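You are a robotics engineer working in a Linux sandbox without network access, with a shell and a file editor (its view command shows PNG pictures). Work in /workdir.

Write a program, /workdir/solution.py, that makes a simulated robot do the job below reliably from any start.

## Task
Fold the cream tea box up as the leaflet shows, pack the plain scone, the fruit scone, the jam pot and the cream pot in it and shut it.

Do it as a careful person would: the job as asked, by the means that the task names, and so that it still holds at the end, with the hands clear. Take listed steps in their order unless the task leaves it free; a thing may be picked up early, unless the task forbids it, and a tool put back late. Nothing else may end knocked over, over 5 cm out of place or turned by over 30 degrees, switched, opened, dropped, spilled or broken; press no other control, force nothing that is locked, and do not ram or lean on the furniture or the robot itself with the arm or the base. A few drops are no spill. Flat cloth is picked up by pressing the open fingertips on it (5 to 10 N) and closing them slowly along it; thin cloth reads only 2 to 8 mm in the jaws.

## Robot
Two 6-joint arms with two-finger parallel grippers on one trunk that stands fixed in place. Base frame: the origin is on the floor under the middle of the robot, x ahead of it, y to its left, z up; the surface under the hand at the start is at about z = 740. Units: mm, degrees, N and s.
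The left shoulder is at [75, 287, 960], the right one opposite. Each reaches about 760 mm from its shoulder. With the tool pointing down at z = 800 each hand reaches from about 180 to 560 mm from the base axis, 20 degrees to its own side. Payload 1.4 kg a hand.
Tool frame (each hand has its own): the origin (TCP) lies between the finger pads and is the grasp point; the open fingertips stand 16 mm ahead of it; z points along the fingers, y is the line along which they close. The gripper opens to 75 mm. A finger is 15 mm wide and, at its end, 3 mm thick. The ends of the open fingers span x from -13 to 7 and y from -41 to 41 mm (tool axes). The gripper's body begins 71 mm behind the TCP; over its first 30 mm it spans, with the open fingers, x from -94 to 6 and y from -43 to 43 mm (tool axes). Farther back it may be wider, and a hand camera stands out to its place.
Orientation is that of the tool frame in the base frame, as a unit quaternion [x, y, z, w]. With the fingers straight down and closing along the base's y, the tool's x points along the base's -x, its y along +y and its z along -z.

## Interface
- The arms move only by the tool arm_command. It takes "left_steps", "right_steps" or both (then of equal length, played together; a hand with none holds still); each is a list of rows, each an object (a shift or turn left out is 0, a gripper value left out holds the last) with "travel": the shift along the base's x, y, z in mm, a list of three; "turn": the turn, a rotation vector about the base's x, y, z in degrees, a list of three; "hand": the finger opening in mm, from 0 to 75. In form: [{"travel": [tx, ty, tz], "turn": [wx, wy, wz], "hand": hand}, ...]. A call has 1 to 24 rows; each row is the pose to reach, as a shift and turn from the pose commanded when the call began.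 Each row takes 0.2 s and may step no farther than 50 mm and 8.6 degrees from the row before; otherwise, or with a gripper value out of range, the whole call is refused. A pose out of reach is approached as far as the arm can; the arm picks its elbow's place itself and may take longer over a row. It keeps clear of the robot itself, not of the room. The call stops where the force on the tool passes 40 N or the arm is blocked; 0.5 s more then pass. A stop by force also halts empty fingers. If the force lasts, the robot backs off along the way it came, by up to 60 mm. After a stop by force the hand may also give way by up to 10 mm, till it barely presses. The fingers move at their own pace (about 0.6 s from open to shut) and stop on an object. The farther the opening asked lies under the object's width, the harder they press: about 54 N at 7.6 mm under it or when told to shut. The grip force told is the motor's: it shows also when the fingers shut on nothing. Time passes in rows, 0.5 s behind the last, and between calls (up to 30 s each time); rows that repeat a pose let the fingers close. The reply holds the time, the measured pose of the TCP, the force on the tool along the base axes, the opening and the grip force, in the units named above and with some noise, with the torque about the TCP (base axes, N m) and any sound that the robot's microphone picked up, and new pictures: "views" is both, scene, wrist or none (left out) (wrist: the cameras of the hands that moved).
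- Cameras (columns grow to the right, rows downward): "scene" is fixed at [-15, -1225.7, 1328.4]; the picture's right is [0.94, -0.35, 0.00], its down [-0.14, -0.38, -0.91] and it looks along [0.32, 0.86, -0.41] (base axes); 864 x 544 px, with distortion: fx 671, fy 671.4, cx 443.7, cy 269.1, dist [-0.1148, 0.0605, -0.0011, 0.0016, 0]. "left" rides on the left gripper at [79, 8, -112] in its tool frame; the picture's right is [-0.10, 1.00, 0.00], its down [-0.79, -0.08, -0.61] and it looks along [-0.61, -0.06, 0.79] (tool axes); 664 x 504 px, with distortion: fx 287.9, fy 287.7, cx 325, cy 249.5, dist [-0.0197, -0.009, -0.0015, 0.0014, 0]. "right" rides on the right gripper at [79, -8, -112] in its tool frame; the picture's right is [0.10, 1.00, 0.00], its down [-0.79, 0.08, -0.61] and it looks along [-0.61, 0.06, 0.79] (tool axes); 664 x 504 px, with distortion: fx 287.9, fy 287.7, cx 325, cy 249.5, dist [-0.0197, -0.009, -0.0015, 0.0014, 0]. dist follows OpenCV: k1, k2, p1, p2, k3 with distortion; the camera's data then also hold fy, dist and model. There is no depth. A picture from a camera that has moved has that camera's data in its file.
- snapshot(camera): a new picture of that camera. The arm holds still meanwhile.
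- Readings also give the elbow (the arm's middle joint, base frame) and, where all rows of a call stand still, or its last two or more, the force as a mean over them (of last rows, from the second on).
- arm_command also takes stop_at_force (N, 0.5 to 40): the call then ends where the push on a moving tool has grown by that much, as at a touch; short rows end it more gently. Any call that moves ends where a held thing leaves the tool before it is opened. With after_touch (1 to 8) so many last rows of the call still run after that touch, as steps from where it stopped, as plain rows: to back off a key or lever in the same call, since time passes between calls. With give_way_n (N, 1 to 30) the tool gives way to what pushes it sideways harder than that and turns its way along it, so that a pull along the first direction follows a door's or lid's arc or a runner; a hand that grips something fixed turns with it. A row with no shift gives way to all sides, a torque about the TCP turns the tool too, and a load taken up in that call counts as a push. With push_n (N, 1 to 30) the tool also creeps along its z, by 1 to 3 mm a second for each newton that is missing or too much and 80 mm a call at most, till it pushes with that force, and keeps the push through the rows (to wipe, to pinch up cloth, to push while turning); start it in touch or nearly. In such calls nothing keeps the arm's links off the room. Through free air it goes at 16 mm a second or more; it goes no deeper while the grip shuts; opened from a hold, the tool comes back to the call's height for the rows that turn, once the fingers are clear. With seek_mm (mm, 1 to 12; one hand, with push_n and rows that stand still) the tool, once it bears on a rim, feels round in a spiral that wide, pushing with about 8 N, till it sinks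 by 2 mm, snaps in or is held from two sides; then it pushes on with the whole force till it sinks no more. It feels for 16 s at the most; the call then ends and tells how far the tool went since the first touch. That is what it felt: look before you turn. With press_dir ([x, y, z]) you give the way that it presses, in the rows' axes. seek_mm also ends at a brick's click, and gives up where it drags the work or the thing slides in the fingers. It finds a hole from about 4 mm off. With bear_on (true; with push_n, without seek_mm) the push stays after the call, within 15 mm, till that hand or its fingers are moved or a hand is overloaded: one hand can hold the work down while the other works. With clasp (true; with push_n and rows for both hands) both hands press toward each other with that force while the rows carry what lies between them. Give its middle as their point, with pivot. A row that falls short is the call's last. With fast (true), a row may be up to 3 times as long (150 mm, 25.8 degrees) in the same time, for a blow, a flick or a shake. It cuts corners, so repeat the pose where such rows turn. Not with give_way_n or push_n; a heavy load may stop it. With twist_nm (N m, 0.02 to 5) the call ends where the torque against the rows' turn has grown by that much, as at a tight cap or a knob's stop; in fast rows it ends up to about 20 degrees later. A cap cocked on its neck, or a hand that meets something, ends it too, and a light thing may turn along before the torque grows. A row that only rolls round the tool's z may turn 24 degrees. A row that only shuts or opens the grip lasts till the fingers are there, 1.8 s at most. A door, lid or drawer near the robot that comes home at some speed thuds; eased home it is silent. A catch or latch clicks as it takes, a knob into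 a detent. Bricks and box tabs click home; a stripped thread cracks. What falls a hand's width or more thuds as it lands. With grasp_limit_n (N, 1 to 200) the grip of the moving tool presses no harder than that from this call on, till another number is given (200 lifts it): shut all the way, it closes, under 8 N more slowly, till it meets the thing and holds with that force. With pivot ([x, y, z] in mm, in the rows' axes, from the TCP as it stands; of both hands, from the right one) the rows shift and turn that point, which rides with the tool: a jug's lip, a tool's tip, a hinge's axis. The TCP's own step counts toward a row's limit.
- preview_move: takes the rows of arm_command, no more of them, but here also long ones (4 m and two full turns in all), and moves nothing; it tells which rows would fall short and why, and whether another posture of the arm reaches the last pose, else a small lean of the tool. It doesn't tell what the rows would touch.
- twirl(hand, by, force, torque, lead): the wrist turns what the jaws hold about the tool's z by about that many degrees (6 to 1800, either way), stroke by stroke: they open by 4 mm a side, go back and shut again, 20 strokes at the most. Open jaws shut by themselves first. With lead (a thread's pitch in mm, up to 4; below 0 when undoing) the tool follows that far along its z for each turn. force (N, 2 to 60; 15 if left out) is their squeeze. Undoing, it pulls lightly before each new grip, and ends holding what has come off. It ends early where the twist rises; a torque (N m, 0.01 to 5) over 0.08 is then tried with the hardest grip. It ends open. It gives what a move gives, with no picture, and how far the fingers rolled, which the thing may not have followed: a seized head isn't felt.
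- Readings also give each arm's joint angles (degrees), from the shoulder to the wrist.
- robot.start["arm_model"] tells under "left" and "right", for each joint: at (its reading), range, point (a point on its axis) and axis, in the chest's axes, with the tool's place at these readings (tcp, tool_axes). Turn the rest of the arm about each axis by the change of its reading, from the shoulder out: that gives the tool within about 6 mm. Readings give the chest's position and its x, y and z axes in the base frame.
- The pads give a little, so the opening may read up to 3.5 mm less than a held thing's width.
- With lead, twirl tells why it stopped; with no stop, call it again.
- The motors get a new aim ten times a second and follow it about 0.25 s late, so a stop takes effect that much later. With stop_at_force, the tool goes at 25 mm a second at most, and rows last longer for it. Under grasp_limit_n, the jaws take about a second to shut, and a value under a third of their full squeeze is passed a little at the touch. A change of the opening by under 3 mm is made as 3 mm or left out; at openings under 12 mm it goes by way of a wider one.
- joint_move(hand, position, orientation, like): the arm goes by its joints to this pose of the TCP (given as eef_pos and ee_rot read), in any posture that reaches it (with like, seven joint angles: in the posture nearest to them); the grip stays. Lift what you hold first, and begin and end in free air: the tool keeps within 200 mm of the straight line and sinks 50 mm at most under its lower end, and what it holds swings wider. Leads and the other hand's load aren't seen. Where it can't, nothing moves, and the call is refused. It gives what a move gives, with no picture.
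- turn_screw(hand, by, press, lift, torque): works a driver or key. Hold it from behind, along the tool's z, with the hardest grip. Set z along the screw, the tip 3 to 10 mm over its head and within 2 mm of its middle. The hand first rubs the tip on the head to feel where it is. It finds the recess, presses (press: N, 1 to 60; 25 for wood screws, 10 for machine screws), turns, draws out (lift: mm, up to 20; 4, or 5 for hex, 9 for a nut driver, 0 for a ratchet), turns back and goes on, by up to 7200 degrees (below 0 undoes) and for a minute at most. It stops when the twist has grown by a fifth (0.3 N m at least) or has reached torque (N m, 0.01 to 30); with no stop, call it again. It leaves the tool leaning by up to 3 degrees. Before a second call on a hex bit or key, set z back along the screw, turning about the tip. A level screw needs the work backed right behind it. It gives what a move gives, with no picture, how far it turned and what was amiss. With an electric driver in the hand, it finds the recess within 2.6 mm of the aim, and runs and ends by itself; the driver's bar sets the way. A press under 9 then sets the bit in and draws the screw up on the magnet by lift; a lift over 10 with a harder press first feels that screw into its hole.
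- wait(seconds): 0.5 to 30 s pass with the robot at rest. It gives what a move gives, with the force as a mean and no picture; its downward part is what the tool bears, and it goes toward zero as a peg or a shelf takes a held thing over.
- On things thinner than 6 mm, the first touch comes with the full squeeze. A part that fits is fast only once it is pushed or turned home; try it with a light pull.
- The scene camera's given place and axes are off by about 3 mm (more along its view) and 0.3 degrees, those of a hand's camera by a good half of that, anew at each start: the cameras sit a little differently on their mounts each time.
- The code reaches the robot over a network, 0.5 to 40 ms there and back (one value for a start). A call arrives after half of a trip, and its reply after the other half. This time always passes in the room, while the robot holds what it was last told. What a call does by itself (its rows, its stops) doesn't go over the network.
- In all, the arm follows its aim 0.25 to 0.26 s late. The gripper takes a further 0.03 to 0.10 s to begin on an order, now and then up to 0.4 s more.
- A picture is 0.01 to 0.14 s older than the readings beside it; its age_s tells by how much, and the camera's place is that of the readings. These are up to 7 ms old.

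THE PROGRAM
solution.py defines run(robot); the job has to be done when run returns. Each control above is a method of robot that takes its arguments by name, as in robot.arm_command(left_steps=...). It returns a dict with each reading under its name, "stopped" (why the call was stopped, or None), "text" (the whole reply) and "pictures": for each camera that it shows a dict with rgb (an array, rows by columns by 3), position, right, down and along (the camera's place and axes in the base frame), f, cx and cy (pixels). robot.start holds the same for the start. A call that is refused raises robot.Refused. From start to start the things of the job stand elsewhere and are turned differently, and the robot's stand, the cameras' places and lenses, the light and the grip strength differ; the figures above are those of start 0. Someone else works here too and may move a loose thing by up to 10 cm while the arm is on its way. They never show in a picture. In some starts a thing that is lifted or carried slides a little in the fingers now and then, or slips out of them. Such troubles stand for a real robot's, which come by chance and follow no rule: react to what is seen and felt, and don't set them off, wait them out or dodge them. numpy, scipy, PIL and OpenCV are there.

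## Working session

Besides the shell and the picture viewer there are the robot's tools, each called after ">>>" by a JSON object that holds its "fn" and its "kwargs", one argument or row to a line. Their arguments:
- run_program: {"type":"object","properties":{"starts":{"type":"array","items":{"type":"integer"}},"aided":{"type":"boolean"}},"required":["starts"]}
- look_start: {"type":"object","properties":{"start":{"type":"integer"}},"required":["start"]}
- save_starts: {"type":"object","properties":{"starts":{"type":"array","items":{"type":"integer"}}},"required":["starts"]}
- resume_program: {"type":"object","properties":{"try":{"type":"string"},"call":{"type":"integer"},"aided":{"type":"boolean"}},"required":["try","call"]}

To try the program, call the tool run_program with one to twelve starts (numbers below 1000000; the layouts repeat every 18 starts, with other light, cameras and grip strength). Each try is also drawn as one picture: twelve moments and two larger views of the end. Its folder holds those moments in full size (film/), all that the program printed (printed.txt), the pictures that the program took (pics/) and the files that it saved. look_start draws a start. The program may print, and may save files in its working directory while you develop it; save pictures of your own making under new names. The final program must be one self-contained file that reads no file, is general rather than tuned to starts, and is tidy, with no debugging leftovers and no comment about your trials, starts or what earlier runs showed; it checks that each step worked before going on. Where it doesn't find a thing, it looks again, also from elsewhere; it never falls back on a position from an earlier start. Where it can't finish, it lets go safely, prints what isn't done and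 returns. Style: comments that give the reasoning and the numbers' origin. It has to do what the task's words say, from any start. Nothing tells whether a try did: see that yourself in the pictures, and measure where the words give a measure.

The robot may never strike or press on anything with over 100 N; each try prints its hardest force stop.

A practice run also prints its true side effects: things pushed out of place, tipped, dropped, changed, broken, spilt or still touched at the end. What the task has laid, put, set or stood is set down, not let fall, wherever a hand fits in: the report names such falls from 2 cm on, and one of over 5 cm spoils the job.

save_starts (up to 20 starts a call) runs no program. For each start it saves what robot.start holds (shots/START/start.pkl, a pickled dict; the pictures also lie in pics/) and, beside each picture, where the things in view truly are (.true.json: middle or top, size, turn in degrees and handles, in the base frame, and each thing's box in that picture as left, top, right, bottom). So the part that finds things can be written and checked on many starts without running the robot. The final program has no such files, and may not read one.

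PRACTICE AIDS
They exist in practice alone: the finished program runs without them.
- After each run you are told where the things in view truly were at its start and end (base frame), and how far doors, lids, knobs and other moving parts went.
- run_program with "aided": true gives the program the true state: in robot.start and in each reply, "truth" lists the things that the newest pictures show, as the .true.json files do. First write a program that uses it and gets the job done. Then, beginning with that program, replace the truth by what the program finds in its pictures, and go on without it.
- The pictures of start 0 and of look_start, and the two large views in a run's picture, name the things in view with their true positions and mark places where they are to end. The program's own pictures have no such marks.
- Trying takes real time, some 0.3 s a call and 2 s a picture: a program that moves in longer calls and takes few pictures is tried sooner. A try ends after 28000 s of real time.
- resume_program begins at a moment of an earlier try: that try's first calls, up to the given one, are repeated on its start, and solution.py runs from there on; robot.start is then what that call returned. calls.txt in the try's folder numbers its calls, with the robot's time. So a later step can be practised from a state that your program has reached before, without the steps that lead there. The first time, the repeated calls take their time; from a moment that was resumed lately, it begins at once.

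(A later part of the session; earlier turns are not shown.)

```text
start 148: the program ran to its end; ended at 1006 s after 665 calls; force stops 0; side effects: none; picture: runs/090_start148/film.png
truly, at the start (base frame, mm): cream tea box middle [501.0, -10.0, 741.0], turned 169.0 degrees; plain scone middle [432.0, 343.0, 760.0], turned 156.0 degrees; cream tea box inside top [501.0, -12.0, 743.0], turned 169.0 degrees; fruit scone middle [514.0, 307.0, 760.0], turned -164.0 degrees; jam pot middle [502.0, -493.0, 760.0], turned -45.0 degrees; cream pot middle [565.0, -429.0, 759.0], turned -45.0 degrees; cream tea box right lid wing middle [366.0, -208.0, 741.0], turned to 0.0 degrees (shut 90.0, open 0.0); cream tea box lid middle [461.0, -223.0, 741.0], turned to 0.0 degrees (shut 90.0, open 0.0); cream tea box lid flap middle [442.0, -322.0, 741.0], turned to 0.0 degrees (shut 90.0, open 0.0); cream tea box right back ear middle [377.0, -99.0, 741.0], turned to 0.0 degrees (shut 90.0, open 0.0); cream tea box back wall middle [481.0, -119.0, 741.0], turned to -0.0 degrees (shut 90.0, open 0.0); cream tea box left lid wing middle [555.0, -244.0, 741.0], turned to 0.0 degrees (shut 90.0, open 0.0); cream tea box left back ear middle [584.0, -138.0, 741.0], turned to 0.0 degrees (shut 90.0, open 0.0); cream tea box right side middle [398.0, 9.0, 741.0], turned to 0.0 degrees (shut 90.0, open 0.0); cream tea box right front ear middle [419.0, 120.0, 741.0], turned to -0.0 degrees (shut 90.0, open 0.0); preserves tray middle [533.0, -461.0, 745.0], turned -45.0 degrees
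truly, at the end (base frame, mm): cream tea box middle [390.0, 36.0, 741.0], turned 175.0 degrees; plain scone middle [427.0, 66.0, 758.0], turned 110.0 degrees; cream tea box inside top [390.0, 34.0, 743.0], turned 175.0 degrees; fruit scone middle [361.0, 71.0, 758.0], turned 156.0 degrees; jam pot middle [423.0, 1.0, 758.0], turned -16.0 degrees; cream pot middle [565.0, -429.0, 759.0], turned -45.0 degrees; cream tea box lid flap middle [372.0, -189.0, 913.0], turned to 60.0 degrees (shut 90.0, open 0.0); cream tea box wall top middle [397.0, 122.0, 785.0], turned to 88.4 degrees (shut 90.0, open 0.0); cream tea box right lid wing middle [297.0, -123.0, 847.0], turned to 88.0 degrees (shut 90.0, open 0.0); cream tea box lid middle [376.0, -140.0, 834.0], turned to 5.8 degrees (shut 90.0, open 0.0); cream tea box right front ear middle [340.0, 126.0, 763.0], turned to 89.5 degrees (shut 90.0, open 0.0); cream tea box front wall middle [397.0, 125.0, 763.0], turned to 89.3 degrees (shut 90.0, open 0.0); cream tea box inner wall middle [397.0, 118.0, 764.0], turned to 90.7 degrees (shut 90.0, open 0.0); cream tea box right side middle [306.0, 43.0, 763.0], turned to 89.5 degrees (shut 90.0, open 0.0); cream tea box left lid wing middle [454.0, -135.0, 847.0], turned to 96.0 degrees (shut 90.0, open 0.0); cream tea box right back ear middle [324.0, -44.0, 763.0], turned to 90.6 degrees (shut 90.0, open 0.0)
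truly, parts that move: cream tea box right lid wing turns from 90 (shut) to 0 (open) degrees: 0 at the start, 0 to 148.2 on the way, 88 at the end; cream tea box lid turns from 90 (shut) to 0 (open) degrees: 0 at the start, -8.3 to 17.7 on the way, 5.8 at the end; cream tea box lid flap turns from 90 (shut) to 0 (open) degrees: 0 at the start, 0 to 103.4 on the way, 60 at the end; cream tea box right back ear turns from 90 (shut) to 0 (open) degrees: 0 at the start, -30.8 to 153.2 on the way, 90.6 at the end; cream tea box back wall turns from 90 (shut) to 0 (open) degrees: -0 at the start, -26 to 42.9 on the way, 42.9 at the end; cream tea box left lid wing turns from 90 (shut) to 0 (open) degrees: 0 at the start, 0 to 160.5 on the way, 96 at the end; cream tea box left back ear turns from 90 (shut) to 0 (open) degrees: 0 at the start, -28.5 to 155.6 on the way, 92.1 at the end; cream tea box right side turns from 90 (shut) to 0 (open) degrees: 0 at the start, -1.3 to 147.2 on the way, 89.5 at the end
FAILED Trouble('could not pack the cream pot')

start 149: the program ran to its end; ended at 980 s after 585 calls; force stops 4, the hardest at 45 N; side effects: none; picture: runs/090_start149/film.png
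truly, at the start (base frame, mm): cream tea box middle [485.0, -126.0, 741.0], turned -176.0 degrees; plain scone middle [474.0, 262.0, 760.0], turned 147.0 degrees; cream tea box inside top [485.0, -128.0, 743.0], turned -176.0 degrees; fruit scone middle [550.0, 213.0, 760.0], turned -173.0 degrees; jam pot middle [330.0, -477.0, 760.0], turned -113.0 degrees; cream pot middle [413.0, -512.0, 759.0], turned -113.0 degrees; cream tea box right back ear middle [387.0, -242.0, 741.0], turned to 0.0 degrees (shut 90.0, open 0.0); cream tea box right lid wing middle [403.0, -351.0, 741.0], turned to 0.0 degrees (shut 90.0, open 0.0); cream tea box right side middle [379.0, -133.0, 741.0], turned to 0.0 degrees (shut 90.0, open 0.0); cream tea box back wall middle [492.0, -237.0, 741.0], turned to -0.0 degrees (shut 90.0, open 0.0); cream tea box lid middle [498.0, -342.0, 741.0], turned to 0.0 degrees (shut 90.0, open 0.0); preserves tray middle [372.0, -494.0, 745.0], turned -113.0 degrees; scone tray middle [512.0, 237.0, 745.0], turned -123.0 degrees; cream tea box lid flap middle [505.0, -443.0, 741.0], turned to 0.0 degrees (shut 90.0, open 0.0); cream tea box right front ear middle [372.0, -20.0, 741.0], turned to -0.0 degrees (shut 90.0, open 0.0); cream tea box left back ear middle [597.0, -229.0, 741.0], turned to 0.0 degrees (shut 90.0, open 0.0)
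truly, at the end (base frame, mm): cream tea box middle [385.0, 109.0, 741.0], turned 176.0 degrees; plain scone middle [425.0, 132.0, 758.0], turned 115.0 degrees; cream tea box inside top [385.0, 108.0, 743.0], turned 176.0 degrees; fruit scone middle [356.0, 140.0, 758.0], turned 157.0 degrees; jam pot middle [412.0, 68.0, 758.0], turned -74.0 degrees; cream pot middle [346.0, 73.0, 757.0], turned -77.0 degrees; cream tea box lid flap middle [372.0, -56.0, 944.0], turned to 60.1 degrees (shut 90.0, open 0.0); cream tea box right lid wing middle [295.0, -17.0, 860.0], turned to 89.4 degrees (shut 90.0, open 0.0); cream tea box lid middle [374.0, -38.0, 852.0], turned to 22.8 degrees (shut 90.0, open 0.0); cream tea box left lid wing middle [459.0, -30.0, 860.0], turned to 72.4 degrees (shut 90.0, open 0.0); cream tea box right side middle [301.0, 116.0, 763.0], turned to 89.5 degrees (shut 90.0, open 0.0); cream tea box wall top middle [391.0, 195.0, 785.0], turned to 85.5 degrees (shut 90.0, open 0.0); cream tea box right back ear middle [319.0, 28.0, 763.0], turned to 88.1 degrees (shut 90.0, open 0.0); cream tea box inner wall middle [391.0, 191.0, 764.0], turned to 93.5 degrees (shut 90.0, open 0.0); cream tea box front wall middle [392.0, 199.0, 763.0], turned to 89.3 degrees (shut 90.0, open 0.0); cream tea box back wall middle [377.0, 6.0, 757.0], turned to 46.9 degrees (shut 90.0, open 0.0)
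truly, parts that move: cream tea box right back ear turns from 90 (shut) to 0 (open) degrees: 0 at the start, -33.7 to 148.7 on the way, 88.1 at the end; cream tea box right lid wing turns from 90 (shut) to 0 (open) degrees: 0 at the start, -0.1 to 150.5 on the way, 89.4 at the end; cream tea box right side turns from 90 (shut) to 0 (open) degrees: 0 at the start, 0 to 147.8 on the way, 89.5 at the end; cream tea box back wall turns from 90 (shut) to 0 (open) degrees: -0 at the start, -27 to 91.2 on the way, 46.9 at the end; cream tea box lid turns from 90 (shut) to 0 (open) degrees: 0 at the start, -8.1 to 44.6 on the way, 22.8 at the end; cream tea box lid flap turns from 90 (shut) to 0 (open) degrees: 0 at the start, 0 to 102.7 on the way, 60.1 at the end; cream tea box right front ear turns from 90 (shut) to 0 (open) degrees: -0 at the start, -33.7 to 143 on the way, 89.5 at the end; cream tea box left back ear turns from 90 (shut) to 0 (open) degrees: 0 at the start, -30.6 to 160.4 on the way, 95.3 at the end
FAILED Trouble('could not shut the lid')

start 150: the program ran to its end; ended at 969 s after 558 calls; force stops 0; side effects: none; picture: runs/090_start150/film.png
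truly, at the start (base frame, mm): cream tea box middle [392.0, 103.0, 741.0], turned 156.0 degrees; plain scone middle [343.0, 360.0, 760.0], turned -109.0 degrees; cream tea box inside top [391.0, 101.0, 743.0], turned 156.0 degrees; fruit scone middle [372.0, 445.0, 760.0], turned -69.0 degrees; jam pot middle [427.0, -396.0, 760.0], turned -71.0 degrees; cream pot middle [512.0, -366.0, 759.0], turned -71.0 degrees; cream tea box right front ear middle [340.0, 248.0, 741.0], turned to -0.0 degrees (shut 90.0, open 0.0); cream tea box right side middle [295.0, 145.0, 741.0], turned to 0.0 degrees (shut 90.0, open 0.0); cream tea box front wall middle [436.0, 204.0, 741.0], turned to -0.0 degrees (shut 90.0, open 0.0); cream tea box wall top middle [446.0, 227.0, 741.0], turned to -0.0 degrees (shut 90.0, open 0.0); cream tea box inner wall middle [456.0, 249.0, 741.0], turned to 0.0 degrees (shut 90.0, open 0.0); cream tea box right back ear middle [251.0, 44.0, 741.0], turned to 0.0 degrees (shut 90.0, open 0.0); cream tea box left front ear middle [534.0, 164.0, 741.0], turned to -0.0 degrees (shut 90.0, open 0.0); cream tea box back wall middle [348.0, 1.0, 741.0], turned to -0.0 degrees (shut 90.0, open 0.0); scone tray middle [357.0, 402.0, 745.0], turned -19.0 degrees; cream tea box left side middle [489.0, 60.0, 741.0], turned to 0.0 degrees (shut 90.0, open 0.0)
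truly, at the end (base frame, mm): cream tea box inside top [384.0, 39.0, 743.0], turned 180.0 degrees; cream tea box lid middle [384.0, 34.0, 781.0], turned to 95.0 degrees (shut 90.0, open 0.0); cream tea box wall top middle [384.0, 127.0, 785.0], turned to 87.9 degrees (shut 90.0, open 0.0); cream tea box right lid wing middle [304.0, 37.0, 765.0], turned to 90.1 degrees (shut 90.0, open 0.0); cream tea box right side middle [299.0, 42.0, 763.0], turned to 89.6 degrees (shut 90.0, open 0.0); cream tea box inner wall middle [384.0, 123.0, 764.0], turned to 91.1 degrees (shut 90.0, open 0.0); cream tea box lid flap middle [384.0, 119.0, 761.0], turned to 84.5 degrees (shut 90.0, open 0.0); cream tea box front wall middle [384.0, 131.0, 763.0], turned to 89.3 degrees (shut 90.0, open 0.0); cream tea box right back ear middle [323.0, -45.0, 763.0], turned to 89.3 degrees (shut 90.0, open 0.0); cream tea box back wall middle [383.0, -49.0, 763.0], turned to 87.2 degrees (shut 90.0, open 0.0); cream tea box left lid wing middle [464.0, 36.0, 765.0], turned to 87.6 degrees (shut 90.0, open 0.0); cream tea box left side middle [467.0, 41.0, 763.0], turned to 90.6 degrees (shut 90.0, open 0.0); preserves tray middle [469.0, -381.0, 745.0], turned -71.0 degrees; scone tray middle [357.0, 402.0, 745.0], turned -19.0 degrees; box leaflet middle [724.0, 130.0, 873.0], turned -91.0 degrees
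truly, parts that move: cream tea box right front ear turns from 90 (shut) to 0 (open) degrees: -0 at the start, -29.3 to 139.8 on the way, 89.5 at the end; cream tea box right side turns from 90 (shut) to 0 (open) degrees: 0 at the start, 0 to 146.9 on the way, 89.6 at the end; cream tea box front wall turns from 90 (shut) to 0 (open) degrees: -0 at the start, -0.1 to 90.1 on the way, 89.3 at the end; cream tea box wall top turns from 90 (shut) to 0 (open) degrees: -0 at the start, -0 to 97.1 on the way, 87.9 at the end; cream tea box inner wall turns from 90 (shut) to 0 (open) degrees: 0 at the start, 0 to 111 on the way, 91.1 at the end; cream tea box right back ear turns from 90 (shut) to 0 (open) degrees: 0 at the start, -29.3 to 147.8 on the way, 89.3 at the end; cream tea box left front ear turns from 90 (shut) to 0 (open) degrees: -0 at the start, -33 to 142.8 on the way, 89.6 at the end; cream tea box back wall turns from 90 (shut) to 0 (open) degrees: -0 at the start, -25.3 to 90.8 on the way, 87.2 at the end
done

start 151: the program ran to its end; ended at 917 s after 530 calls; force stops 0; side effects: none; picture: runs/090_start151/film.png
truly, at the start (base frame, mm): cream tea box middle [340.0, 103.0, 741.0], turned 167.0 degrees; plain scone middle [405.0, 417.0, 760.0], turned -111.0 degrees; cream tea box inside top [340.0, 101.0, 743.0], turned 167.0 degrees; fruit scone middle [437.0, 501.0, 760.0], turned -71.0 degrees; jam pot middle [389.0, -357.0, 760.0], turned -66.0 degrees; cream pot middle [471.0, -321.0, 759.0], turned -66.0 degrees; preserves tray middle [430.0, -339.0, 745.0], turned -66.0 degrees; cream tea box right front ear middle [264.0, 237.0, 741.0], turned to -0.0 degrees (shut 90.0, open 0.0); cream tea box wall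 top middle [372.0, 235.0, 741.0], turned to 0.0 degrees (shut 90.0, open 0.0); cream tea box front wall middle [366.0, 211.0, 741.0], turned to -0.0 degrees (shut 90.0, open 0.0); cream tea box inner wall middle [378.0, 259.0, 741.0], turned to 0.0 degrees (shut 90.0, open 0.0); cream tea box right side middle [238.0, 128.0, 741.0], turned to 0.0 degrees (shut 90.0, open 0.0); cream tea box left front ear middle [469.0, 188.0, 741.0], turned to -0.0 degrees (shut 90.0, open 0.0); cream tea box lid flap middle [266.0, -205.0, 741.0], turned to 0.0 degrees (shut 90.0, open 0.0); cream tea box left side middle [443.0, 78.0, 741.0], turned to 0.0 degrees (shut 90.0, open 0.0); scone tray middle [421.0, 459.0, 745.0], turned -21.0 degrees
truly, at the end (base frame, mm): cream tea box inside top [383.0, 70.0, 743.0], turned 176.0 degrees; cream tea box lid middle [383.0, 65.0, 781.0], turned to 95.0 degrees (shut 90.0, open 0.0); cream tea box right lid wing middle [303.0, 72.0, 765.0], turned to 90.0 degrees (shut 90.0, open 0.0); cream tea box wall top middle [389.0, 157.0, 785.0], turned to 88.1 degrees (shut 90.0, open 0.0); cream tea box right side middle [299.0, 78.0, 763.0], turned to 89.8 degrees (shut 90.0, open 0.0); cream tea box inner wall middle [389.0, 154.0, 764.0], turned to 91.0 degrees (shut 90.0, open 0.0); cream tea box lid flap middle [389.0, 149.0, 761.0], turned to 84.5 degrees (shut 90.0, open 0.0); cream tea box front wall middle [389.0, 161.0, 763.0], turned to 89.3 degrees (shut 90.0, open 0.0); cream tea box right back ear middle [317.0, -10.0, 763.0], turned to 89.3 degrees (shut 90.0, open 0.0); cream tea box back wall middle [377.0, -18.0, 763.0], turned to 87.2 degrees (shut 90.0, open 0.0); cream tea box left lid wing middle [461.0, 61.0,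 765.0], turned to 91.9 degrees (shut 90.0, open 0.0); cream tea box left side middle [467.0, 66.0, 763.0], turned to 89.6 degrees (shut 90.0, open 0.0); preserves tray middle [430.0, -339.0, 745.0], turned -66.0 degrees; box leaflet middle [622.0, 96.0, 873.0], turned -94.0 degrees; scone tray middle [421.0, 459.0, 745.0], turned -21.0 degrees
truly, parts that move: cream tea box right front ear turns from 90 (shut) to 0 (open) degrees: -0 at the start, -28.6 to 142.8 on the way, 89.5 at the end; cream tea box wall top turns from 90 (shut) to 0 (open) degrees: 0 at the start, 0 to 97.4 on the way, 88.1 at the end; cream tea box front wall turns from 90 (shut) to 0 (open) degrees: -0 at the start, -0.2 to 90.4 on the way, 89.3 at the end; cream tea box inner wall turns from 90 (shut) to 0 (open) degrees: 0 at the start, 0 to 110 on the way, 91 at the end; cream tea box right side turns from 90 (shut) to 0 (open) degrees: 0 at the start, -0.1 to 146.7 on the way, 89.8 at the end; cream tea box left front ear turns from 90 (shut) to 0 (open) degrees: -0 at the start, -28.5 to 142 on the way, 89.5 at the end; cream tea box lid flap turns from 90 (shut) to 0 (open) degrees: 0 at the start, 0 to 124.3 on the way, 84.5 at the end; cream tea box left side turns from 90 (shut) to 0 (open) degrees: 0 at the start, 0 to 146.7 on the way, 89.6 at the end
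done

start 153: the program ran to its end; ended at 347 s after 214 calls; force stops 0; side effects: none; picture: runs/090_start153/film.png
truly, at the start (base frame, mm): cream tea box middle [409.0, 116.0, 741.0], turned 175.0 degrees; plain scone middle [465.0, 470.0, 760.0], turned 155.0 degrees; cream tea box inside top [409.0, 114.0, 743.0], turned 175.0 degrees; fruit scone middle [546.0, 432.0, 760.0], turned -165.0 degrees; jam pot middle [369.0, -310.0, 760.0], turned -121.0 degrees; cream pot middle [446.0, -356.0, 759.0], turned -121.0 degrees; cream tea box right lid wing middle [294.0, -94.0, 741.0], turned to 0.0 degrees (shut 90.0, open 0.0); cream tea box right back ear middle [294.0, 15.0, 741.0], turned to 0.0 degrees (shut 90.0, open 0.0); cream tea box right front ear middle [314.0, 237.0, 741.0], turned to -0.0 degrees (shut 90.0, open 0.0); cream tea box lid middle [390.0, -100.0, 741.0], turned to 0.0 degrees (shut 90.0, open 0.0); cream tea box back wall middle [399.0, 5.0, 741.0], turned to -0.0 degrees (shut 90.0, open 0.0); cream tea box front wall middle [419.0, 226.0, 741.0], turned to -0.0 degrees (shut 90.0, open 0.0); cream tea box wall top middle [421.0, 251.0, 741.0], turned to 0.0 degrees (shut 90.0, open 0.0); cream tea box right side middle [304.0, 125.0, 741.0], turned to 0.0 degrees (shut 90.0, open 0.0); cream tea box inner wall middle [423.0, 275.0, 741.0], turned to 0.0 degrees (shut 90.0, open 0.0); cream tea box lid flap middle [381.0, -201.0, 741.0], turned to 0.0 degrees (shut 90.0, open 0.0)
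truly, at the end (base frame, mm): cream tea box middle [387.0, 112.0, 741.0], turned -178.0 degrees; plain scone middle [465.0, 470.0, 760.0], turned 155.0 degrees; cream tea box inside top [387.0, 110.0, 743.0], turned -178.0 degrees; fruit scone middle [546.0, 432.0, 760.0], turned -165.0 degrees; jam pot middle [369.0, -310.0, 760.0], turned -121.0 degrees; cream pot middle [446.0, -356.0, 759.0], turned -121.0 degrees; cream tea box wall top middle [383.0, 198.0, 785.0], turned to 88.8 degrees (shut 90.0, open 0.0); cream tea box right front ear middle [326.0, 195.0, 763.0], turned to 89.5 degrees (shut 90.0, open 0.0); cream tea box inner wall middle [384.0, 194.0, 763.0], turned to 90.3 degrees (shut 90.0, open 0.0); cream tea box right side middle [303.0, 108.0, 763.0], turned to 89.0 degrees (shut 90.0, open 0.0); cream tea box front wall middle [383.0, 201.0, 763.0], turned to 89.3 degrees (shut 90.0, open 0.0); cream tea box lid middle [396.0, -104.0, 742.0], turned to -1.5 degrees (shut 90.0, open 0.0); cream tea box right lid wing middle [300.0, -111.0, 742.0], turned to 1.3 degrees (shut 90.0, open 0.0); cream tea box right back ear middle [302.0, -1.0, 763.0], turned to -12.9 degrees (shut 90.0, open 0.0); cream tea box left side middle [471.0, 115.0, 763.0], turned to 89.0 degrees (shut 90.0, open 0.0); cream tea box back wall middle [392.0, 1.0, 742.0], turned to 1.2 degrees (shut 90.0, open 0.0)
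truly, parts that move: cream tea box right lid wing turns from 90 (shut) to 0 (open) degrees: 0 at the start, 0 to 3.3 on the way, 1.3 at the end; cream tea box right back ear turns from 90 (shut) to 0 (open) degrees: 0 at the start, -27.9 to 1.6 on the way, -12.9 at the end; cream tea box right front ear turns from 90 (shut) to 0 (open) degrees: -0 at the start, -28 to 140.9 on the way, 89.5 at the end; cream tea box lid turns from 90 (shut) to 0 (open) degrees: 0 at the start, -1.5 to 0 on the way, -1.5 at the end; cream tea box back wall turns from 90 (shut) to 0 (open) degrees: -0 at the start, -0 to 16 on the way, 1.2 at the end; cream tea box front wall turns from 90 (shut) to 0 (open) degrees: -0 at the start, -0.1 to 90.1 on the way, 89.3 at the end; cream tea box wall top turns from 90 (shut) to 0 (open) degrees: 0 at the start, 0 to 97.6 on the way, 88.8 at the end; cream tea box right side turns from 90 (shut) to 0 (open) degrees: 0 at the start, 0 to 146.6 on the way, 89 at the end
FAILED Trouble('could not turn the back ears in')

start 154: the program ran to its end; ended at 900 s after 515 calls; force stops 0; side effects: none; picture: runs/090_start154/film.png
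truly, at the start (base frame, mm): cream tea box middle [447.0, 31.0, 741.0], turned 159.0 degrees; plain scone middle [517.0, 343.0, 760.0], turned 10.0 degrees; cream tea box inside top [446.0, 30.0, 743.0], turned 159.0 degrees; fruit scone middle [428.0, 327.0, 760.0], turned 50.0 degrees; jam pot middle [393.0, -477.0, 760.0], turned -13.0 degrees; cream pot middle [413.0, -389.0, 759.0], turned -13.0 degrees; cream tea box right side middle [348.0, 70.0, 741.0], turned to 0.0 degrees (shut 90.0, open 0.0); cream tea box right front ear middle [390.0, 175.0, 741.0], turned to -0.0 degrees (shut 90.0, open 0.0); cream tea box right lid wing middle [277.0, -138.0, 741.0], turned to 0.0 degrees (shut 90.0, open 0.0); cream tea box right back ear middle [308.0, -33.0, 741.0], turned to 0.0 degrees (shut 90.0, open 0.0); cream tea box lid middle [368.0, -170.0, 741.0], turned to 0.0 degrees (shut 90.0, open 0.0); cream tea box front wall middle [487.0, 134.0, 741.0], turned to -0.0 degrees (shut 90.0, open 0.0); cream tea box wall top middle [496.0, 157.0, 741.0], turned to 0.0 degrees (shut 90.0, open 0.0); cream tea box back wall middle [406.0, -72.0, 741.0], turned to -0.0 degrees (shut 90.0, open 0.0); cream tea box inner wall middle [505.0, 180.0, 741.0], turned to 0.0 degrees (shut 90.0, open 0.0); cream tea box lid flap middle [331.0, -264.0, 741.0], turned to 0.0 degrees (shut 90.0, open 0.0)
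truly, at the end (base frame, mm): cream tea box inside top [399.0, 36.0, 743.0], turned 177.0 degrees; cream tea box lid middle [399.0, 30.0, 781.0], turned to 95.0 degrees (shut 90.0, open 0.0); cream tea box right lid wing middle [319.0, 37.0, 765.0], turned to 90.0 degrees (shut 90.0, open 0.0); cream tea box wall top middle [403.0, 123.0, 785.0], turned to 88.4 degrees (shut 90.0, open 0.0); cream tea box right side middle [315.0, 42.0, 763.0], turned to 89.6 degrees (shut 90.0, open 0.0); cream tea box right front ear middle [346.0, 126.0, 763.0], turned to 89.5 degrees (shut 90.0, open 0.0); cream tea box inner wall middle [403.0, 119.0, 764.0], turned to 90.7 degrees (shut 90.0, open 0.0); cream tea box lid flap middle [403.0, 115.0, 761.0], turned to 84.6 degrees (shut 90.0, open 0.0); cream tea box front wall middle [404.0, 127.0, 763.0], turned to 89.3 degrees (shut 90.0, open 0.0); cream tea box right back ear middle [335.0, -46.0, 763.0], turned to 89.3 degrees (shut 90.0, open 0.0); cream tea box back wall middle [395.0, -53.0, 763.0], turned to 87.2 degrees (shut 90.0, open 0.0); cream tea box left side middle [483.0, 33.0, 763.0], turned to 90.6 degrees (shut 90.0, open 0.0); preserves tray middle [405.0, -411.0, 745.0], turned -13.0 degrees; scone tray middle [472.0, 335.0, 745.0], turned 100.0 degrees; box leaflet middle [700.0, 15.0, 873.0], turned -91.0 degrees
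truly, parts that move: cream tea box right side turns from 90 (shut) to 0 (open) degrees: 0 at the start, -0.1 to 146.6 on the way, 89.6 at the end; cream tea box right front ear turns from 90 (shut) to 0 (open) degrees: -0 at the start, -28.2 to 140.7 on the way, 89.5 at the end; cream tea box right lid wing turns from 90 (shut) to 0 (open) degrees: 0 at the start, -0.1 to 157.7 on the way, 90 at the end; cream tea box right back ear turns from 90 (shut) to 0 (open) degrees: 0 at the start, -28.1 to 152.8 on the way, 89.3 at the end; cream tea box lid turns from 90 (shut) to 0 (open) degrees: 0 at the start, -8.4 to 95 on the way, 95 at the end; cream tea box front wall turns from 90 (shut) to 0 (open) degrees: -0 at the start, -0.1 to 90 on the way, 89.3 at the end; cream tea box wall top turns from 90 (shut) to 0 (open) degrees: 0 at the start, 0 to 97.6 on the way, 88.4 at the end; cream tea box back wall turns from 90 (shut) to 0 (open) degrees: -0 at the start, -26.5 to 90.8 on the way, 87.2 at the end
done

start 157: the program ran to its end; ended at 886 s after 506 calls; force stops 0; side effects: none; picture: runs/090_start157/film.png
truly, at the start (base frame, mm): cream tea box middle [374.0, 17.0, 741.0], turned 174.0 degrees; plain scone middle [545.0, 281.0, 760.0], turned -9.0 degrees; cream tea box inside top [374.0, 15.0, 743.0], turned 174.0 degrees; fruit scone middle [456.0, 295.0, 760.0], turned 31.0 degrees; jam pot middle [455.0, -515.0, 760.0], turned 11.0 degrees; cream pot middle [438.0, -426.0, 759.0], turned 11.0 degrees; cream tea box right back ear middle [257.0, -81.0, 741.0], turned to 0.0 degrees (shut 90.0, open 0.0); cream tea box back wall middle [362.0, -93.0, 741.0], turned to -0.0 degrees (shut 90.0, open 0.0); cream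 tea box right lid wing middle [254.0, -190.0, 741.0], turned to 0.0 degrees (shut 90.0, open 0.0); cream tea box lid middle [350.0, -198.0, 741.0], turned to 0.0 degrees (shut 90.0, open 0.0); cream tea box right side middle [269.0, 29.0, 741.0], turned to 0.0 degrees (shut 90.0, open 0.0); cream tea box right front ear middle [281.0, 141.0, 741.0], turned to -0.0 degrees (shut 90.0, open 0.0); cream tea box front wall middle [386.0, 127.0, 741.0], turned to -0.0 degrees (shut 90.0, open 0.0); cream tea box left lid wing middle [445.0, -211.0, 741.0], turned to 0.0 degrees (shut 90.0, open 0.0); cream tea box wall top middle [389.0, 152.0, 741.0], turned to -0.0 degrees (shut 90.0, open 0.0); cream tea box left back ear middle [467.0, -104.0, 741.0], turned to 0.0 degrees (shut 90.0, open 0.0)
truly, at the end (base frame, mm): cream tea box middle [396.0, 39.0, 741.0], turned 177.0 degrees; cream tea box inside top [396.0, 37.0, 743.0], turned 177.0 degrees; cream tea box lid middle [396.0, 32.0, 781.0], turned to 95.0 degrees (shut 90.0, open 0.0); cream tea box right lid wing middle [316.0, 38.0, 765.0], turned to 89.5 degrees (shut 90.0, open 0.0); cream tea box right side middle [312.0, 43.0, 763.0], turned to 89.6 degrees (shut 90.0, open 0.0); cream tea box wall top middle [400.0, 125.0, 785.0], turned to 88.5 degrees (shut 90.0, open 0.0); cream tea box inner wall middle [400.0, 121.0, 764.0], turned to 90.5 degrees (shut 90.0, open 0.0); cream tea box lid flap middle [400.0, 116.0, 761.0], turned to 84.5 degrees (shut 90.0, open 0.0); cream tea box front wall middle [401.0, 128.0, 763.0], turned to 89.3 degrees (shut 90.0, open 0.0); cream tea box right back ear middle [332.0, -44.0, 763.0], turned to 89.3 degrees (shut 90.0, open 0.0); cream tea box back wall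 middle [392.0, -51.0, 763.0], turned to 87.2 degrees (shut 90.0, open 0.0); cream tea box left lid wing middle [475.0, 30.0, 765.0], turned to 91.6 degrees (shut 90.0, open 0.0); cream tea box left side middle [480.0, 34.0, 763.0], turned to 89.6 degrees (shut 90.0, open 0.0); scone tray middle [501.0, 288.0, 745.0], turned 81.0 degrees; preserves tray middle [447.0, -471.0, 745.0], turned 11.0 degrees; box leaflet middle [690.0, -36.0, 873.0], turned -89.0 degrees
truly, parts that move: cream tea box right back ear turns from 90 (shut) to 0 (open) degrees: 0 at the start, -29 to 149.4 on the way, 89.3 at the end; cream tea box back wall turns from 90 (shut) to 0 (open) degrees: -0 at the start, -25.5 to 90.8 on the way, 87.2 at the end; cream tea box right lid wing turns from 90 (shut) to 0 (open) degrees: 0 at the start, 0 to 150.9 on the way, 89.5 at the end; cream tea box lid turns from 90 (shut) to 0 (open) degrees: 0 at the start, -8.3 to 95 on the way, 95 at the end; cream tea box right side turns from 90 (shut) to 0 (open) degrees: 0 at the start, -0.1 to 146.8 on the way, 89.6 at the end; cream tea box right front ear turns from 90 (shut) to 0 (open) degrees: -0 at the start, -29 to 142.1 on the way, 89.5 at the end; cream tea box front wall turns from 90 (shut) to 0 (open) degrees: -0 at the start, -0.1 to 90 on the way, 89.3 at the end; cream tea box left lid wing turns from 90 (shut) to 0 (open) degrees: 0 at the start, 0 to 155.4 on the way, 91.6 at the end
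done

start 158: the program ran to its end; ended at 907 s after 509 calls; force stops 0; side effects: none; picture: runs/090_start158/film.png
truly, at the start (base frame, mm): cream tea box middle [387.0, 86.0, 741.0], turned 155.0 degrees; plain scone middle [335.0, 439.0, 760.0], turned -108.0 degrees; cream tea box inside top [386.0, 84.0, 743.0], turned 155.0 degrees; fruit scone middle [363.0, 524.0, 760.0], turned -68.0 degrees; jam pot middle [491.0, -341.0, 760.0], turned 63.0 degrees; cream pot middle [411.0, -299.0, 759.0], turned 63.0 degrees; cream tea box right front ear middle [339.0, 232.0, 741.0], turned to -0.0 degrees (shut 90.0, open 0.0); cream tea box lid middle [296.0, -111.0, 741.0], turned to 0.0 degrees (shut 90.0, open 0.0); cream tea box right lid wing middle [207.0, -73.0, 741.0], turned to 0.0 degrees (shut 90.0, open 0.0); cream tea box right side middle [291.0, 130.0, 741.0], turned to 0.0 degrees (shut 90.0, open 0.0); cream tea box back wall middle [340.0, -15.0, 741.0], turned to -0.0 degrees (shut 90.0, open 0.0); cream tea box front wall middle [434.0, 186.0, 741.0], turned to -0.0 degrees (shut 90.0, open 0.0); cream tea box right back ear middle [245.0, 30.0, 741.0], turned to 0.0 degrees (shut 90.0, open 0.0); cream tea box wall top middle [444.0, 209.0, 741.0], turned to 0.0 degrees (shut 90.0, open 0.0); cream tea box inner wall middle [454.0, 231.0, 741.0], turned to 0.0 degrees (shut 90.0, open 0.0); cream tea box lid flap middle [253.0, -202.0, 741.0], turned to 0.0 degrees (shut 90.0, open 0.0)
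truly, at the end (base frame, mm): cream tea box inside top [392.0, 109.0, 743.0], turned 177.0 degrees; cream tea box lid middle [392.0, 104.0, 781.0], turned to 95.0 degrees (shut 90.0, open 0.0); cream tea box wall top middle [397.0, 197.0, 785.0], turned to 88.3 degrees (shut 90.0, open 0.0); cream tea box right lid wing middle [312.0, 111.0, 765.0], turned to 87.5 degrees (shut 90.0, open 0.0); cream tea box right side middle [308.0, 116.0, 763.0], turned to 89.7 degrees (shut 90.0, open 0.0); cream tea box inner wall middle [397.0, 193.0, 764.0], turned to 90.8 degrees (shut 90.0, open 0.0); cream tea box lid flap middle [397.0, 188.0, 761.0], turned to 84.5 degrees (shut 90.0, open 0.0); cream tea box front wall middle [398.0, 200.0, 763.0], turned to 89.3 degrees (shut 90.0, open 0.0); cream tea box right back ear middle [327.0, 29.0, 763.0], turned to 89.3 degrees (shut 90.0, open 0.0); cream tea box back wall middle [387.0, 21.0, 763.0], turned to 87.2 degrees (shut 90.0, open 0.0); cream tea box left lid wing middle [472.0, 101.0, 765.0], turned to 87.8 degrees (shut 90.0, open 0.0); cream tea box left side middle [476.0, 106.0, 763.0], turned to 90.1 degrees (shut 90.0, open 0.0); preserves tray middle [462.0, -298.0, 745.0], turned 59.0 degrees; box leaflet middle [668.0, 120.0, 873.0], turned -99.0 degrees; scone tray middle [349.0, 481.0, 745.0], turned -18.0 degrees
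truly, parts that move: cream tea box right front ear turns from 90 (shut) to 0 (open) degrees: -0 at the start, -29.8 to 144.6 on the way, 89.5 at the end; cream tea box lid turns from 90 (shut) to 0 (open) degrees: 0 at the start, -8.6 to 95.1 on the way, 95 at the end; cream tea box right lid wing turns from 90 (shut) to 0 (open) degrees: 0 at the start, 0 to 146.6 on the way, 87.5 at the end; cream tea box right side turns from 90 (shut) to 0 (open) degrees: 0 at the start, 0 to 147 on the way, 89.7 at the end; cream tea box back wall turns from 90 (shut) to 0 (open) degrees: -0 at the start, -25.1 to 90.8 on the way, 87.2 at the end; cream tea box front wall turns from 90 (shut) to 0 (open) degrees: -0 at the start, -0 to 90 on the way, 89.3 at the end; cream tea box right back ear turns from 90 (shut) to 0 (open) degrees: 0 at the start, -29.8 to 144.7 on the way, 89.3 at the end; cream tea box wall top turns from 90 (shut) to 0 (open) degrees: 0 at the start, -0.4 to 97.4 on the way, 88.3 at the end
done

start 160: the program ran to its end; ended at 983 s after 587 calls; force stops 0; side effects: none; picture: runs/090_start160/film.png
truly, at the start (base frame, mm): cream tea box middle [460.0, 31.0, 741.0], turned -175.0 degrees; plain scone middle [413.0, 387.0, 760.0], turned 106.0 degrees; cream tea box inside top [460.0, 30.0, 743.0], turned -175.0 degrees; fruit scone middle [438.0, 301.0, 760.0], turned 146.0 degrees; jam pot middle [548.0, -452.0, 760.0], turned 62.0 degrees; cream pot middle [469.0, -410.0, 759.0], turned 62.0 degrees; cream tea box right lid wing middle [385.0, -196.0, 741.0], turned to 0.0 degrees (shut 90.0, open 0.0); cream tea box right front ear middle [345.0, 134.0, 741.0], turned to -0.0 degrees (shut 90.0, open 0.0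); cream tea box inner wall middle [445.0, 191.0, 741.0], turned to 0.0 degrees (shut 90.0, open 0.0); cream tea box wall top middle [448.0, 166.0, 741.0], turned to -0.0 degrees (shut 90.0, open 0.0); cream tea box front wall middle [450.0, 142.0, 741.0], turned to -0.0 degrees (shut 90.0, open 0.0); cream tea box right back ear middle [365.0, -88.0, 741.0], turned to 0.0 degrees (shut 90.0, open 0.0); cream tea box lid middle [480.0, -184.0, 741.0], turned to 0.0 degrees (shut 90.0, open 0.0); cream tea box right side middle [355.0, 22.0, 741.0], turned to 0.0 degrees (shut 90.0, open 0.0); cream tea box lid flap middle [489.0, -285.0, 741.0], turned to 0.0 degrees (shut 90.0, open 0.0); cream tea box back wall middle [470.0, -79.0, 741.0], turned to -0.0 degrees (shut 90.0, open 0.0)
truly, at the end (base frame, mm): cream tea box inside top [393.0, 33.0, 743.0], turned 177.0 degrees; cream tea box lid middle [393.0, 28.0, 781.0], turned to 95.0 degrees (shut 90.0, open 0.0); cream tea box right lid wing middle [314.0, 34.0, 765.0], turned to 89.0 degrees (shut 90.0, open 0.0); cream tea box wall top middle [397.0, 121.0, 785.0], turned to 88.4 degrees (shut 90.0, open 0.0); cream tea box right side middle [310.0, 39.0, 763.0], turned to 89.6 degrees (shut 90.0, open 0.0); cream tea box inner wall middle [397.0, 117.0, 764.0], turned to 90.6 degrees (shut 90.0, open 0.0); cream tea box lid flap middle [397.0, 112.0, 761.0], turned to 84.6 degrees (shut 90.0, open 0.0); cream tea box front wall middle [398.0, 124.0, 763.0], turned to 89.3 degrees (shut 90.0, open 0.0); cream tea box right back ear middle [330.0, -48.0, 763.0], turned to 89.3 degrees (shut 90.0, open 0.0); cream tea box back wall middle [389.0, -55.0, 763.0], turned to 87.2 degrees (shut 90.0, open 0.0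); cream tea box left side middle [477.0, 31.0, 763.0], turned to 90.3 degrees (shut 90.0, open 0.0); preserves tray middle [509.0, -431.0, 745.0], turned 62.0 degrees; scone tray middle [425.0, 344.0, 745.0], turned -164.0 degrees; box leaflet middle [740.0, 47.0, 873.0], turned -105.0 degrees
truly, parts that move: cream tea box right lid wing turns from 90 (shut) to 0 (open) degrees: 0 at the start, 0 to 149.9 on the way, 89 at the end; cream tea box right front ear turns from 90 (shut) to 0 (open) degrees: -0 at the start, -22.1 to 138.3 on the way, 89.5 at the end; cream tea box inner wall turns from 90 (shut) to 0 (open) degrees: 0 at the start, 0 to 108.9 on the way, 90.6 at the end; cream tea box wall top turns from 90 (shut) to 0 (open) degrees: -0 at the start, -0.2 to 97.3 on the way, 88.4 at the end; cream tea box front wall turns from 90 (shut) to 0 (open) degrees: -0 at the start, -0 to 90 on the way, 89.3 at the end; cream tea box right back ear turns from 90 (shut) to 0 (open) degrees: 0 at the start, -22.1 to 147.4 on the way, 89.3 at the end; cream tea box lid turns from 90 (shut) to 0 (open) degrees: 0 at the start, -8.4 to 95 on the way, 95 at the end; cream tea box right side turns from 90 (shut) to 0 (open) degrees: 0 at the start, -2.9 to 143.9 on the way, 89.6 at the end
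done
```

```bash
cd /workdir; cat src/*.py > safe2.py; python3 lg.py 090_start148 520 600 | cut -c1-2500; echo; python3 lg.py 090_start149 500 | cut -c1-3500; echo; python3 lg.py 090_start153 | cut -c1-3000
```

```text
521 carry [83 76] (397,35) -4.5 RBE=93/91 LID=5/6? LW=92/96 | 527 see jam p [432 -0 743] 0.88 | 530 see cream None 0.31 | 533 see cream None 0.31 | 536 see cream None 0.33 | 539 see cream None 0.18 | 544 see cream None 0.30 | 547 see cream None 0.45 | 550 see cream None 0.34 | 553 see cream None 0.27 | pack the cream pot: the cream pot is not to be seen | 558 see cream None 0.31 | 561 see cream None 0.30 | 564 see cream None 0.40 | 567 see cream None 0.17 | 572 see cream None 0.30 | 575 see cream None 0.45 | 578 see cream None 0.34 | 581 see cream None 0.27 | pack the cream pot: the cream pot is not to be seen | 586 see cream None 0.31 | 589 see cream None 0.29 | 592 see cream None 0.38 | 595 see cream None 0.18 | 600 see cream None 0.31

501 i [86 87] (381,43) -0.5 BW=47/44~ LID=1/6 | 501 SHUT_LID | 505 a [69 79] (381,44) -0.3 RBE=92/88? LID=2/6 | ! 513 ['stopped in row 6 (right hand): FORCE 45 N | shut the lid: stopped in row 6 (right hand): FORCE 45 N | 522 i [88 80] (379,57) -1.9 RBE=88/88 LBE=95/100? BW=47/46~ LID=21/22 LW=85/75 | 522 SHUT_LID | 526 a [71 78] (379,58) -1.7 LW=76/75? | ! 534 ['stopped in row 8 (right hand): FORCE 42 N | shut the lid: stopped in row 8 (right hand): FORCE 42 N | 543 i [87 84] (380,73) -2.9 LBE=95/95? WT=88/86 IW=91/93 | 543 SHUT_LID | 547 a [62 81] (380,75) -2.8 LW=73/74? | ! 555 ['stopped in row 7 (right hand): FORCE 43 N | shut the lid: stopped in row 7 (right hand): FORCE 43 N | 564 i [86 81] (380,92) -3.4 | 564 SHUT_LID | ! 576 ['stopped in row 8 (right hand): FORCE 43 N | shut the lid: stopped in row 8 (right hand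): FORCE 43 N | 585 i [86 80] (382,110) -4.0 | whole(d) | <run_path>.Trouble: could not shut the lid

12 survey box[411.6 109 ] -6.3 edge 252 [-0.4 0.1 -1 ] [1.9 1.2 -0.7] | 12 PEEL | floor -3.8 | held LS=26 BW=8 | held RS=6 LS=46 BW=16 | 39 i [89 84] box[413.2 109 ] -7.0 LS=16/17? LBE=3/1 LW=3/0? | 39 SWEEP far side left 43 146 4 | 39 SLIDE [389 104] | 50 i [88 82] (390,105) -0.1 | 54 a [89 80] (391,105) 0.0 LW=0/1? | held LS=146 LFE=-28 LBE=-28 | 66 i [89 88] box[389.7 106 ] 1.0 LS=88/87? LFE=-13/-13 LBE=-12/-13 | 66 TIP left 1 45 46 | 70 a [94 70] (389,106) 0.8 LBE=-15/-13? | held RS=45 BW=16 | 85 i [93 86] (390,104) 0.8 RS=20/18 LBE=-12/-13? | 85 SWEEP near side right 43 150 4 | 89 a [91 80] (390,104) 0.8 RS=17/18 | held RS=147 RFE=-28 RBE=-28 | 101 i [95 92] (392,104) 1.4 RS=87/87 RFE=-14/-13 RBE=-13/-13 LW=3/1? | 101 EARS left [-1, 1] 142 | held RS=81 RFE=141 | held RS=81 LS=78 RFE=83 LFE=144 | 121 i [93 81] (391,103) 1.4 RS=82/81 LS=79/78? RFE=85/83 LFE=86/85 | 121 TIP right -1 -62 33 | held RS=89 FW=33 | 140 i [94 84] (389,104) 1.3 RS=88/87 FW=12/13 | 140 NUDGE 1 0 | 154 i [91 86] (390,104) 1.5 LS=88/87? | 154 ROLL 12 2 | 158 a [90 70] (390,103) 1.2 LW=5/1? | ! 172 ['heard: click, click'] | 181 i [90 87] (390,104) 1.2 RFE=85/90 LFE=86/90 FW=90/89 WT=82/82 IW=99/97 | 181 SEAT | 185 a [87 86] (389,104) 1.2 RFE=85/90 | 193 i [90 88] (388,103) 1.3 RFE=90/90 LFE=90/90 WT=88/89 IW=91/90 | 193 EARS right [1, -1] 146 | turn the back ears in: no way for the arms | 200 i [88 85] (388,104) 1.3 | 200 EARS right [1, -1] 150 | turn the back ears in: no way for the arms | 207 i [88 85] (388,104) 1.3 | 207 EARS right [1, -1] 154 | turn the back ears in: no way for the arms | 214 i [88 85] box[388.4 104 ] 1.3 | whole(d) | <run_path>.Trouble: could not turn the back ears in
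```

```bash
cd /workdir; for s in 147 158 154; do python3 lg.py 090_start$s | grep -o "see jam.*SHUT" | cut -c1-1100; echo; done
```

```text
see jam p [379 -391 745] 0.84 | 420 CARRY jam pot | 424 see jam p [379 -390 745] 0.83 | 426 see jam p [380 -389 745] 0.80 | 436 carry [82 61] (383,70) -1.3 LBE=92/95 | 442 see jam p [414 37 743] 0.86 | 445 see cream [410 -278 745] 0.93 | 445 CARRY cream pot | 449 see cream [412 -278 745] 0.95 | 451 see cream [411 -277 745] 0.92 | 461 carry [68 79] (383,70) -1.2 LBE=96/95 LID=5/6? | 467 see cream [351 38 743] 0.94 | 471 i [88 89] box[384.2 71 ] -1.3 | 471 SHUT

see jam p [477 -323 745] 0.81 | 437 CARRY jam pot | 441 see jam p [477 -322 745] 0.77 | 443 see jam p [476 -320 745] 0.73 | 446 bear z 79 w 38.9 [12 -0 -5] tilt 0 | 447 bear z 78 w 38.9 [10 1 -7] tilt 1 | 448 bear z 222 w 38.9 [11 2 -6] tilt 1 | 449 bear z 223 w 38.9 [7 3 -7] tilt 0 | 450 bear z 80 w 38.9 [7 3 -8] tilt 0 | 453 carry [83 70] (380,111) -4.4 | 454 bear z 80 w 38.9 [8 2 -8] tilt 1 | 455 bear z 37 w 38.9 [8 2 -8] tilt 1 | 456 bear z 25 w 38.9 [8 1 -7] tilt 1 | 459 see jam p [419 76 743] 0.79 | 462 see cream [405 -249 745] 0.84 stale | 462 CARRY cream pot | 466 see cream [407 -247 745] 0.91 | 468 see cream [407 -246 745] 0.90 | 478 carry [81 70] (380,112) -4.4 LW=84/88? | 484 see cream [350 82 743] 0.96 | 488 i [89 88] (381,112) -4.4 LID=4/5 LW=87/88 | 488 SHUT

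see jam p [391 -452 745] 0.84 | 443 CARRY jam pot | 447 see jam p [391 -452 745] 0.87 | 449 see jam p [392 -450 745] 0.86 | 452 bear z 80 w 38.6 [9 1 -6] tilt 0 | 454 bear z 224 w 38.3 [7 3 -5] tilt 1 | 459 carry [83 76] (397,40) -2.9 LID=6/7? | 465 see jam p [431 7 743] 0.88 | 468 see cream [411 -337 745] 0.90 | 468 CARRY cream pot | 472 see cream [413 -337 745] 0.90 | 474 see cream [413 -335 745] 0.91 | 477 bear z 81 w 47.0 [8 3 -8] tilt 1 | 478 bear z 81 w 47.0 [6 3 -8] tilt 2 | 479 bear z 225 w 47.0 [7 2 -7] tilt 2 | 484 carry [77 81] (398,40) -2.9 | 490 see cream [366 10 743] 0.95 | 494 i [89 93] (398,39) -3.1 LID=4/7 | 494 SHUT
```

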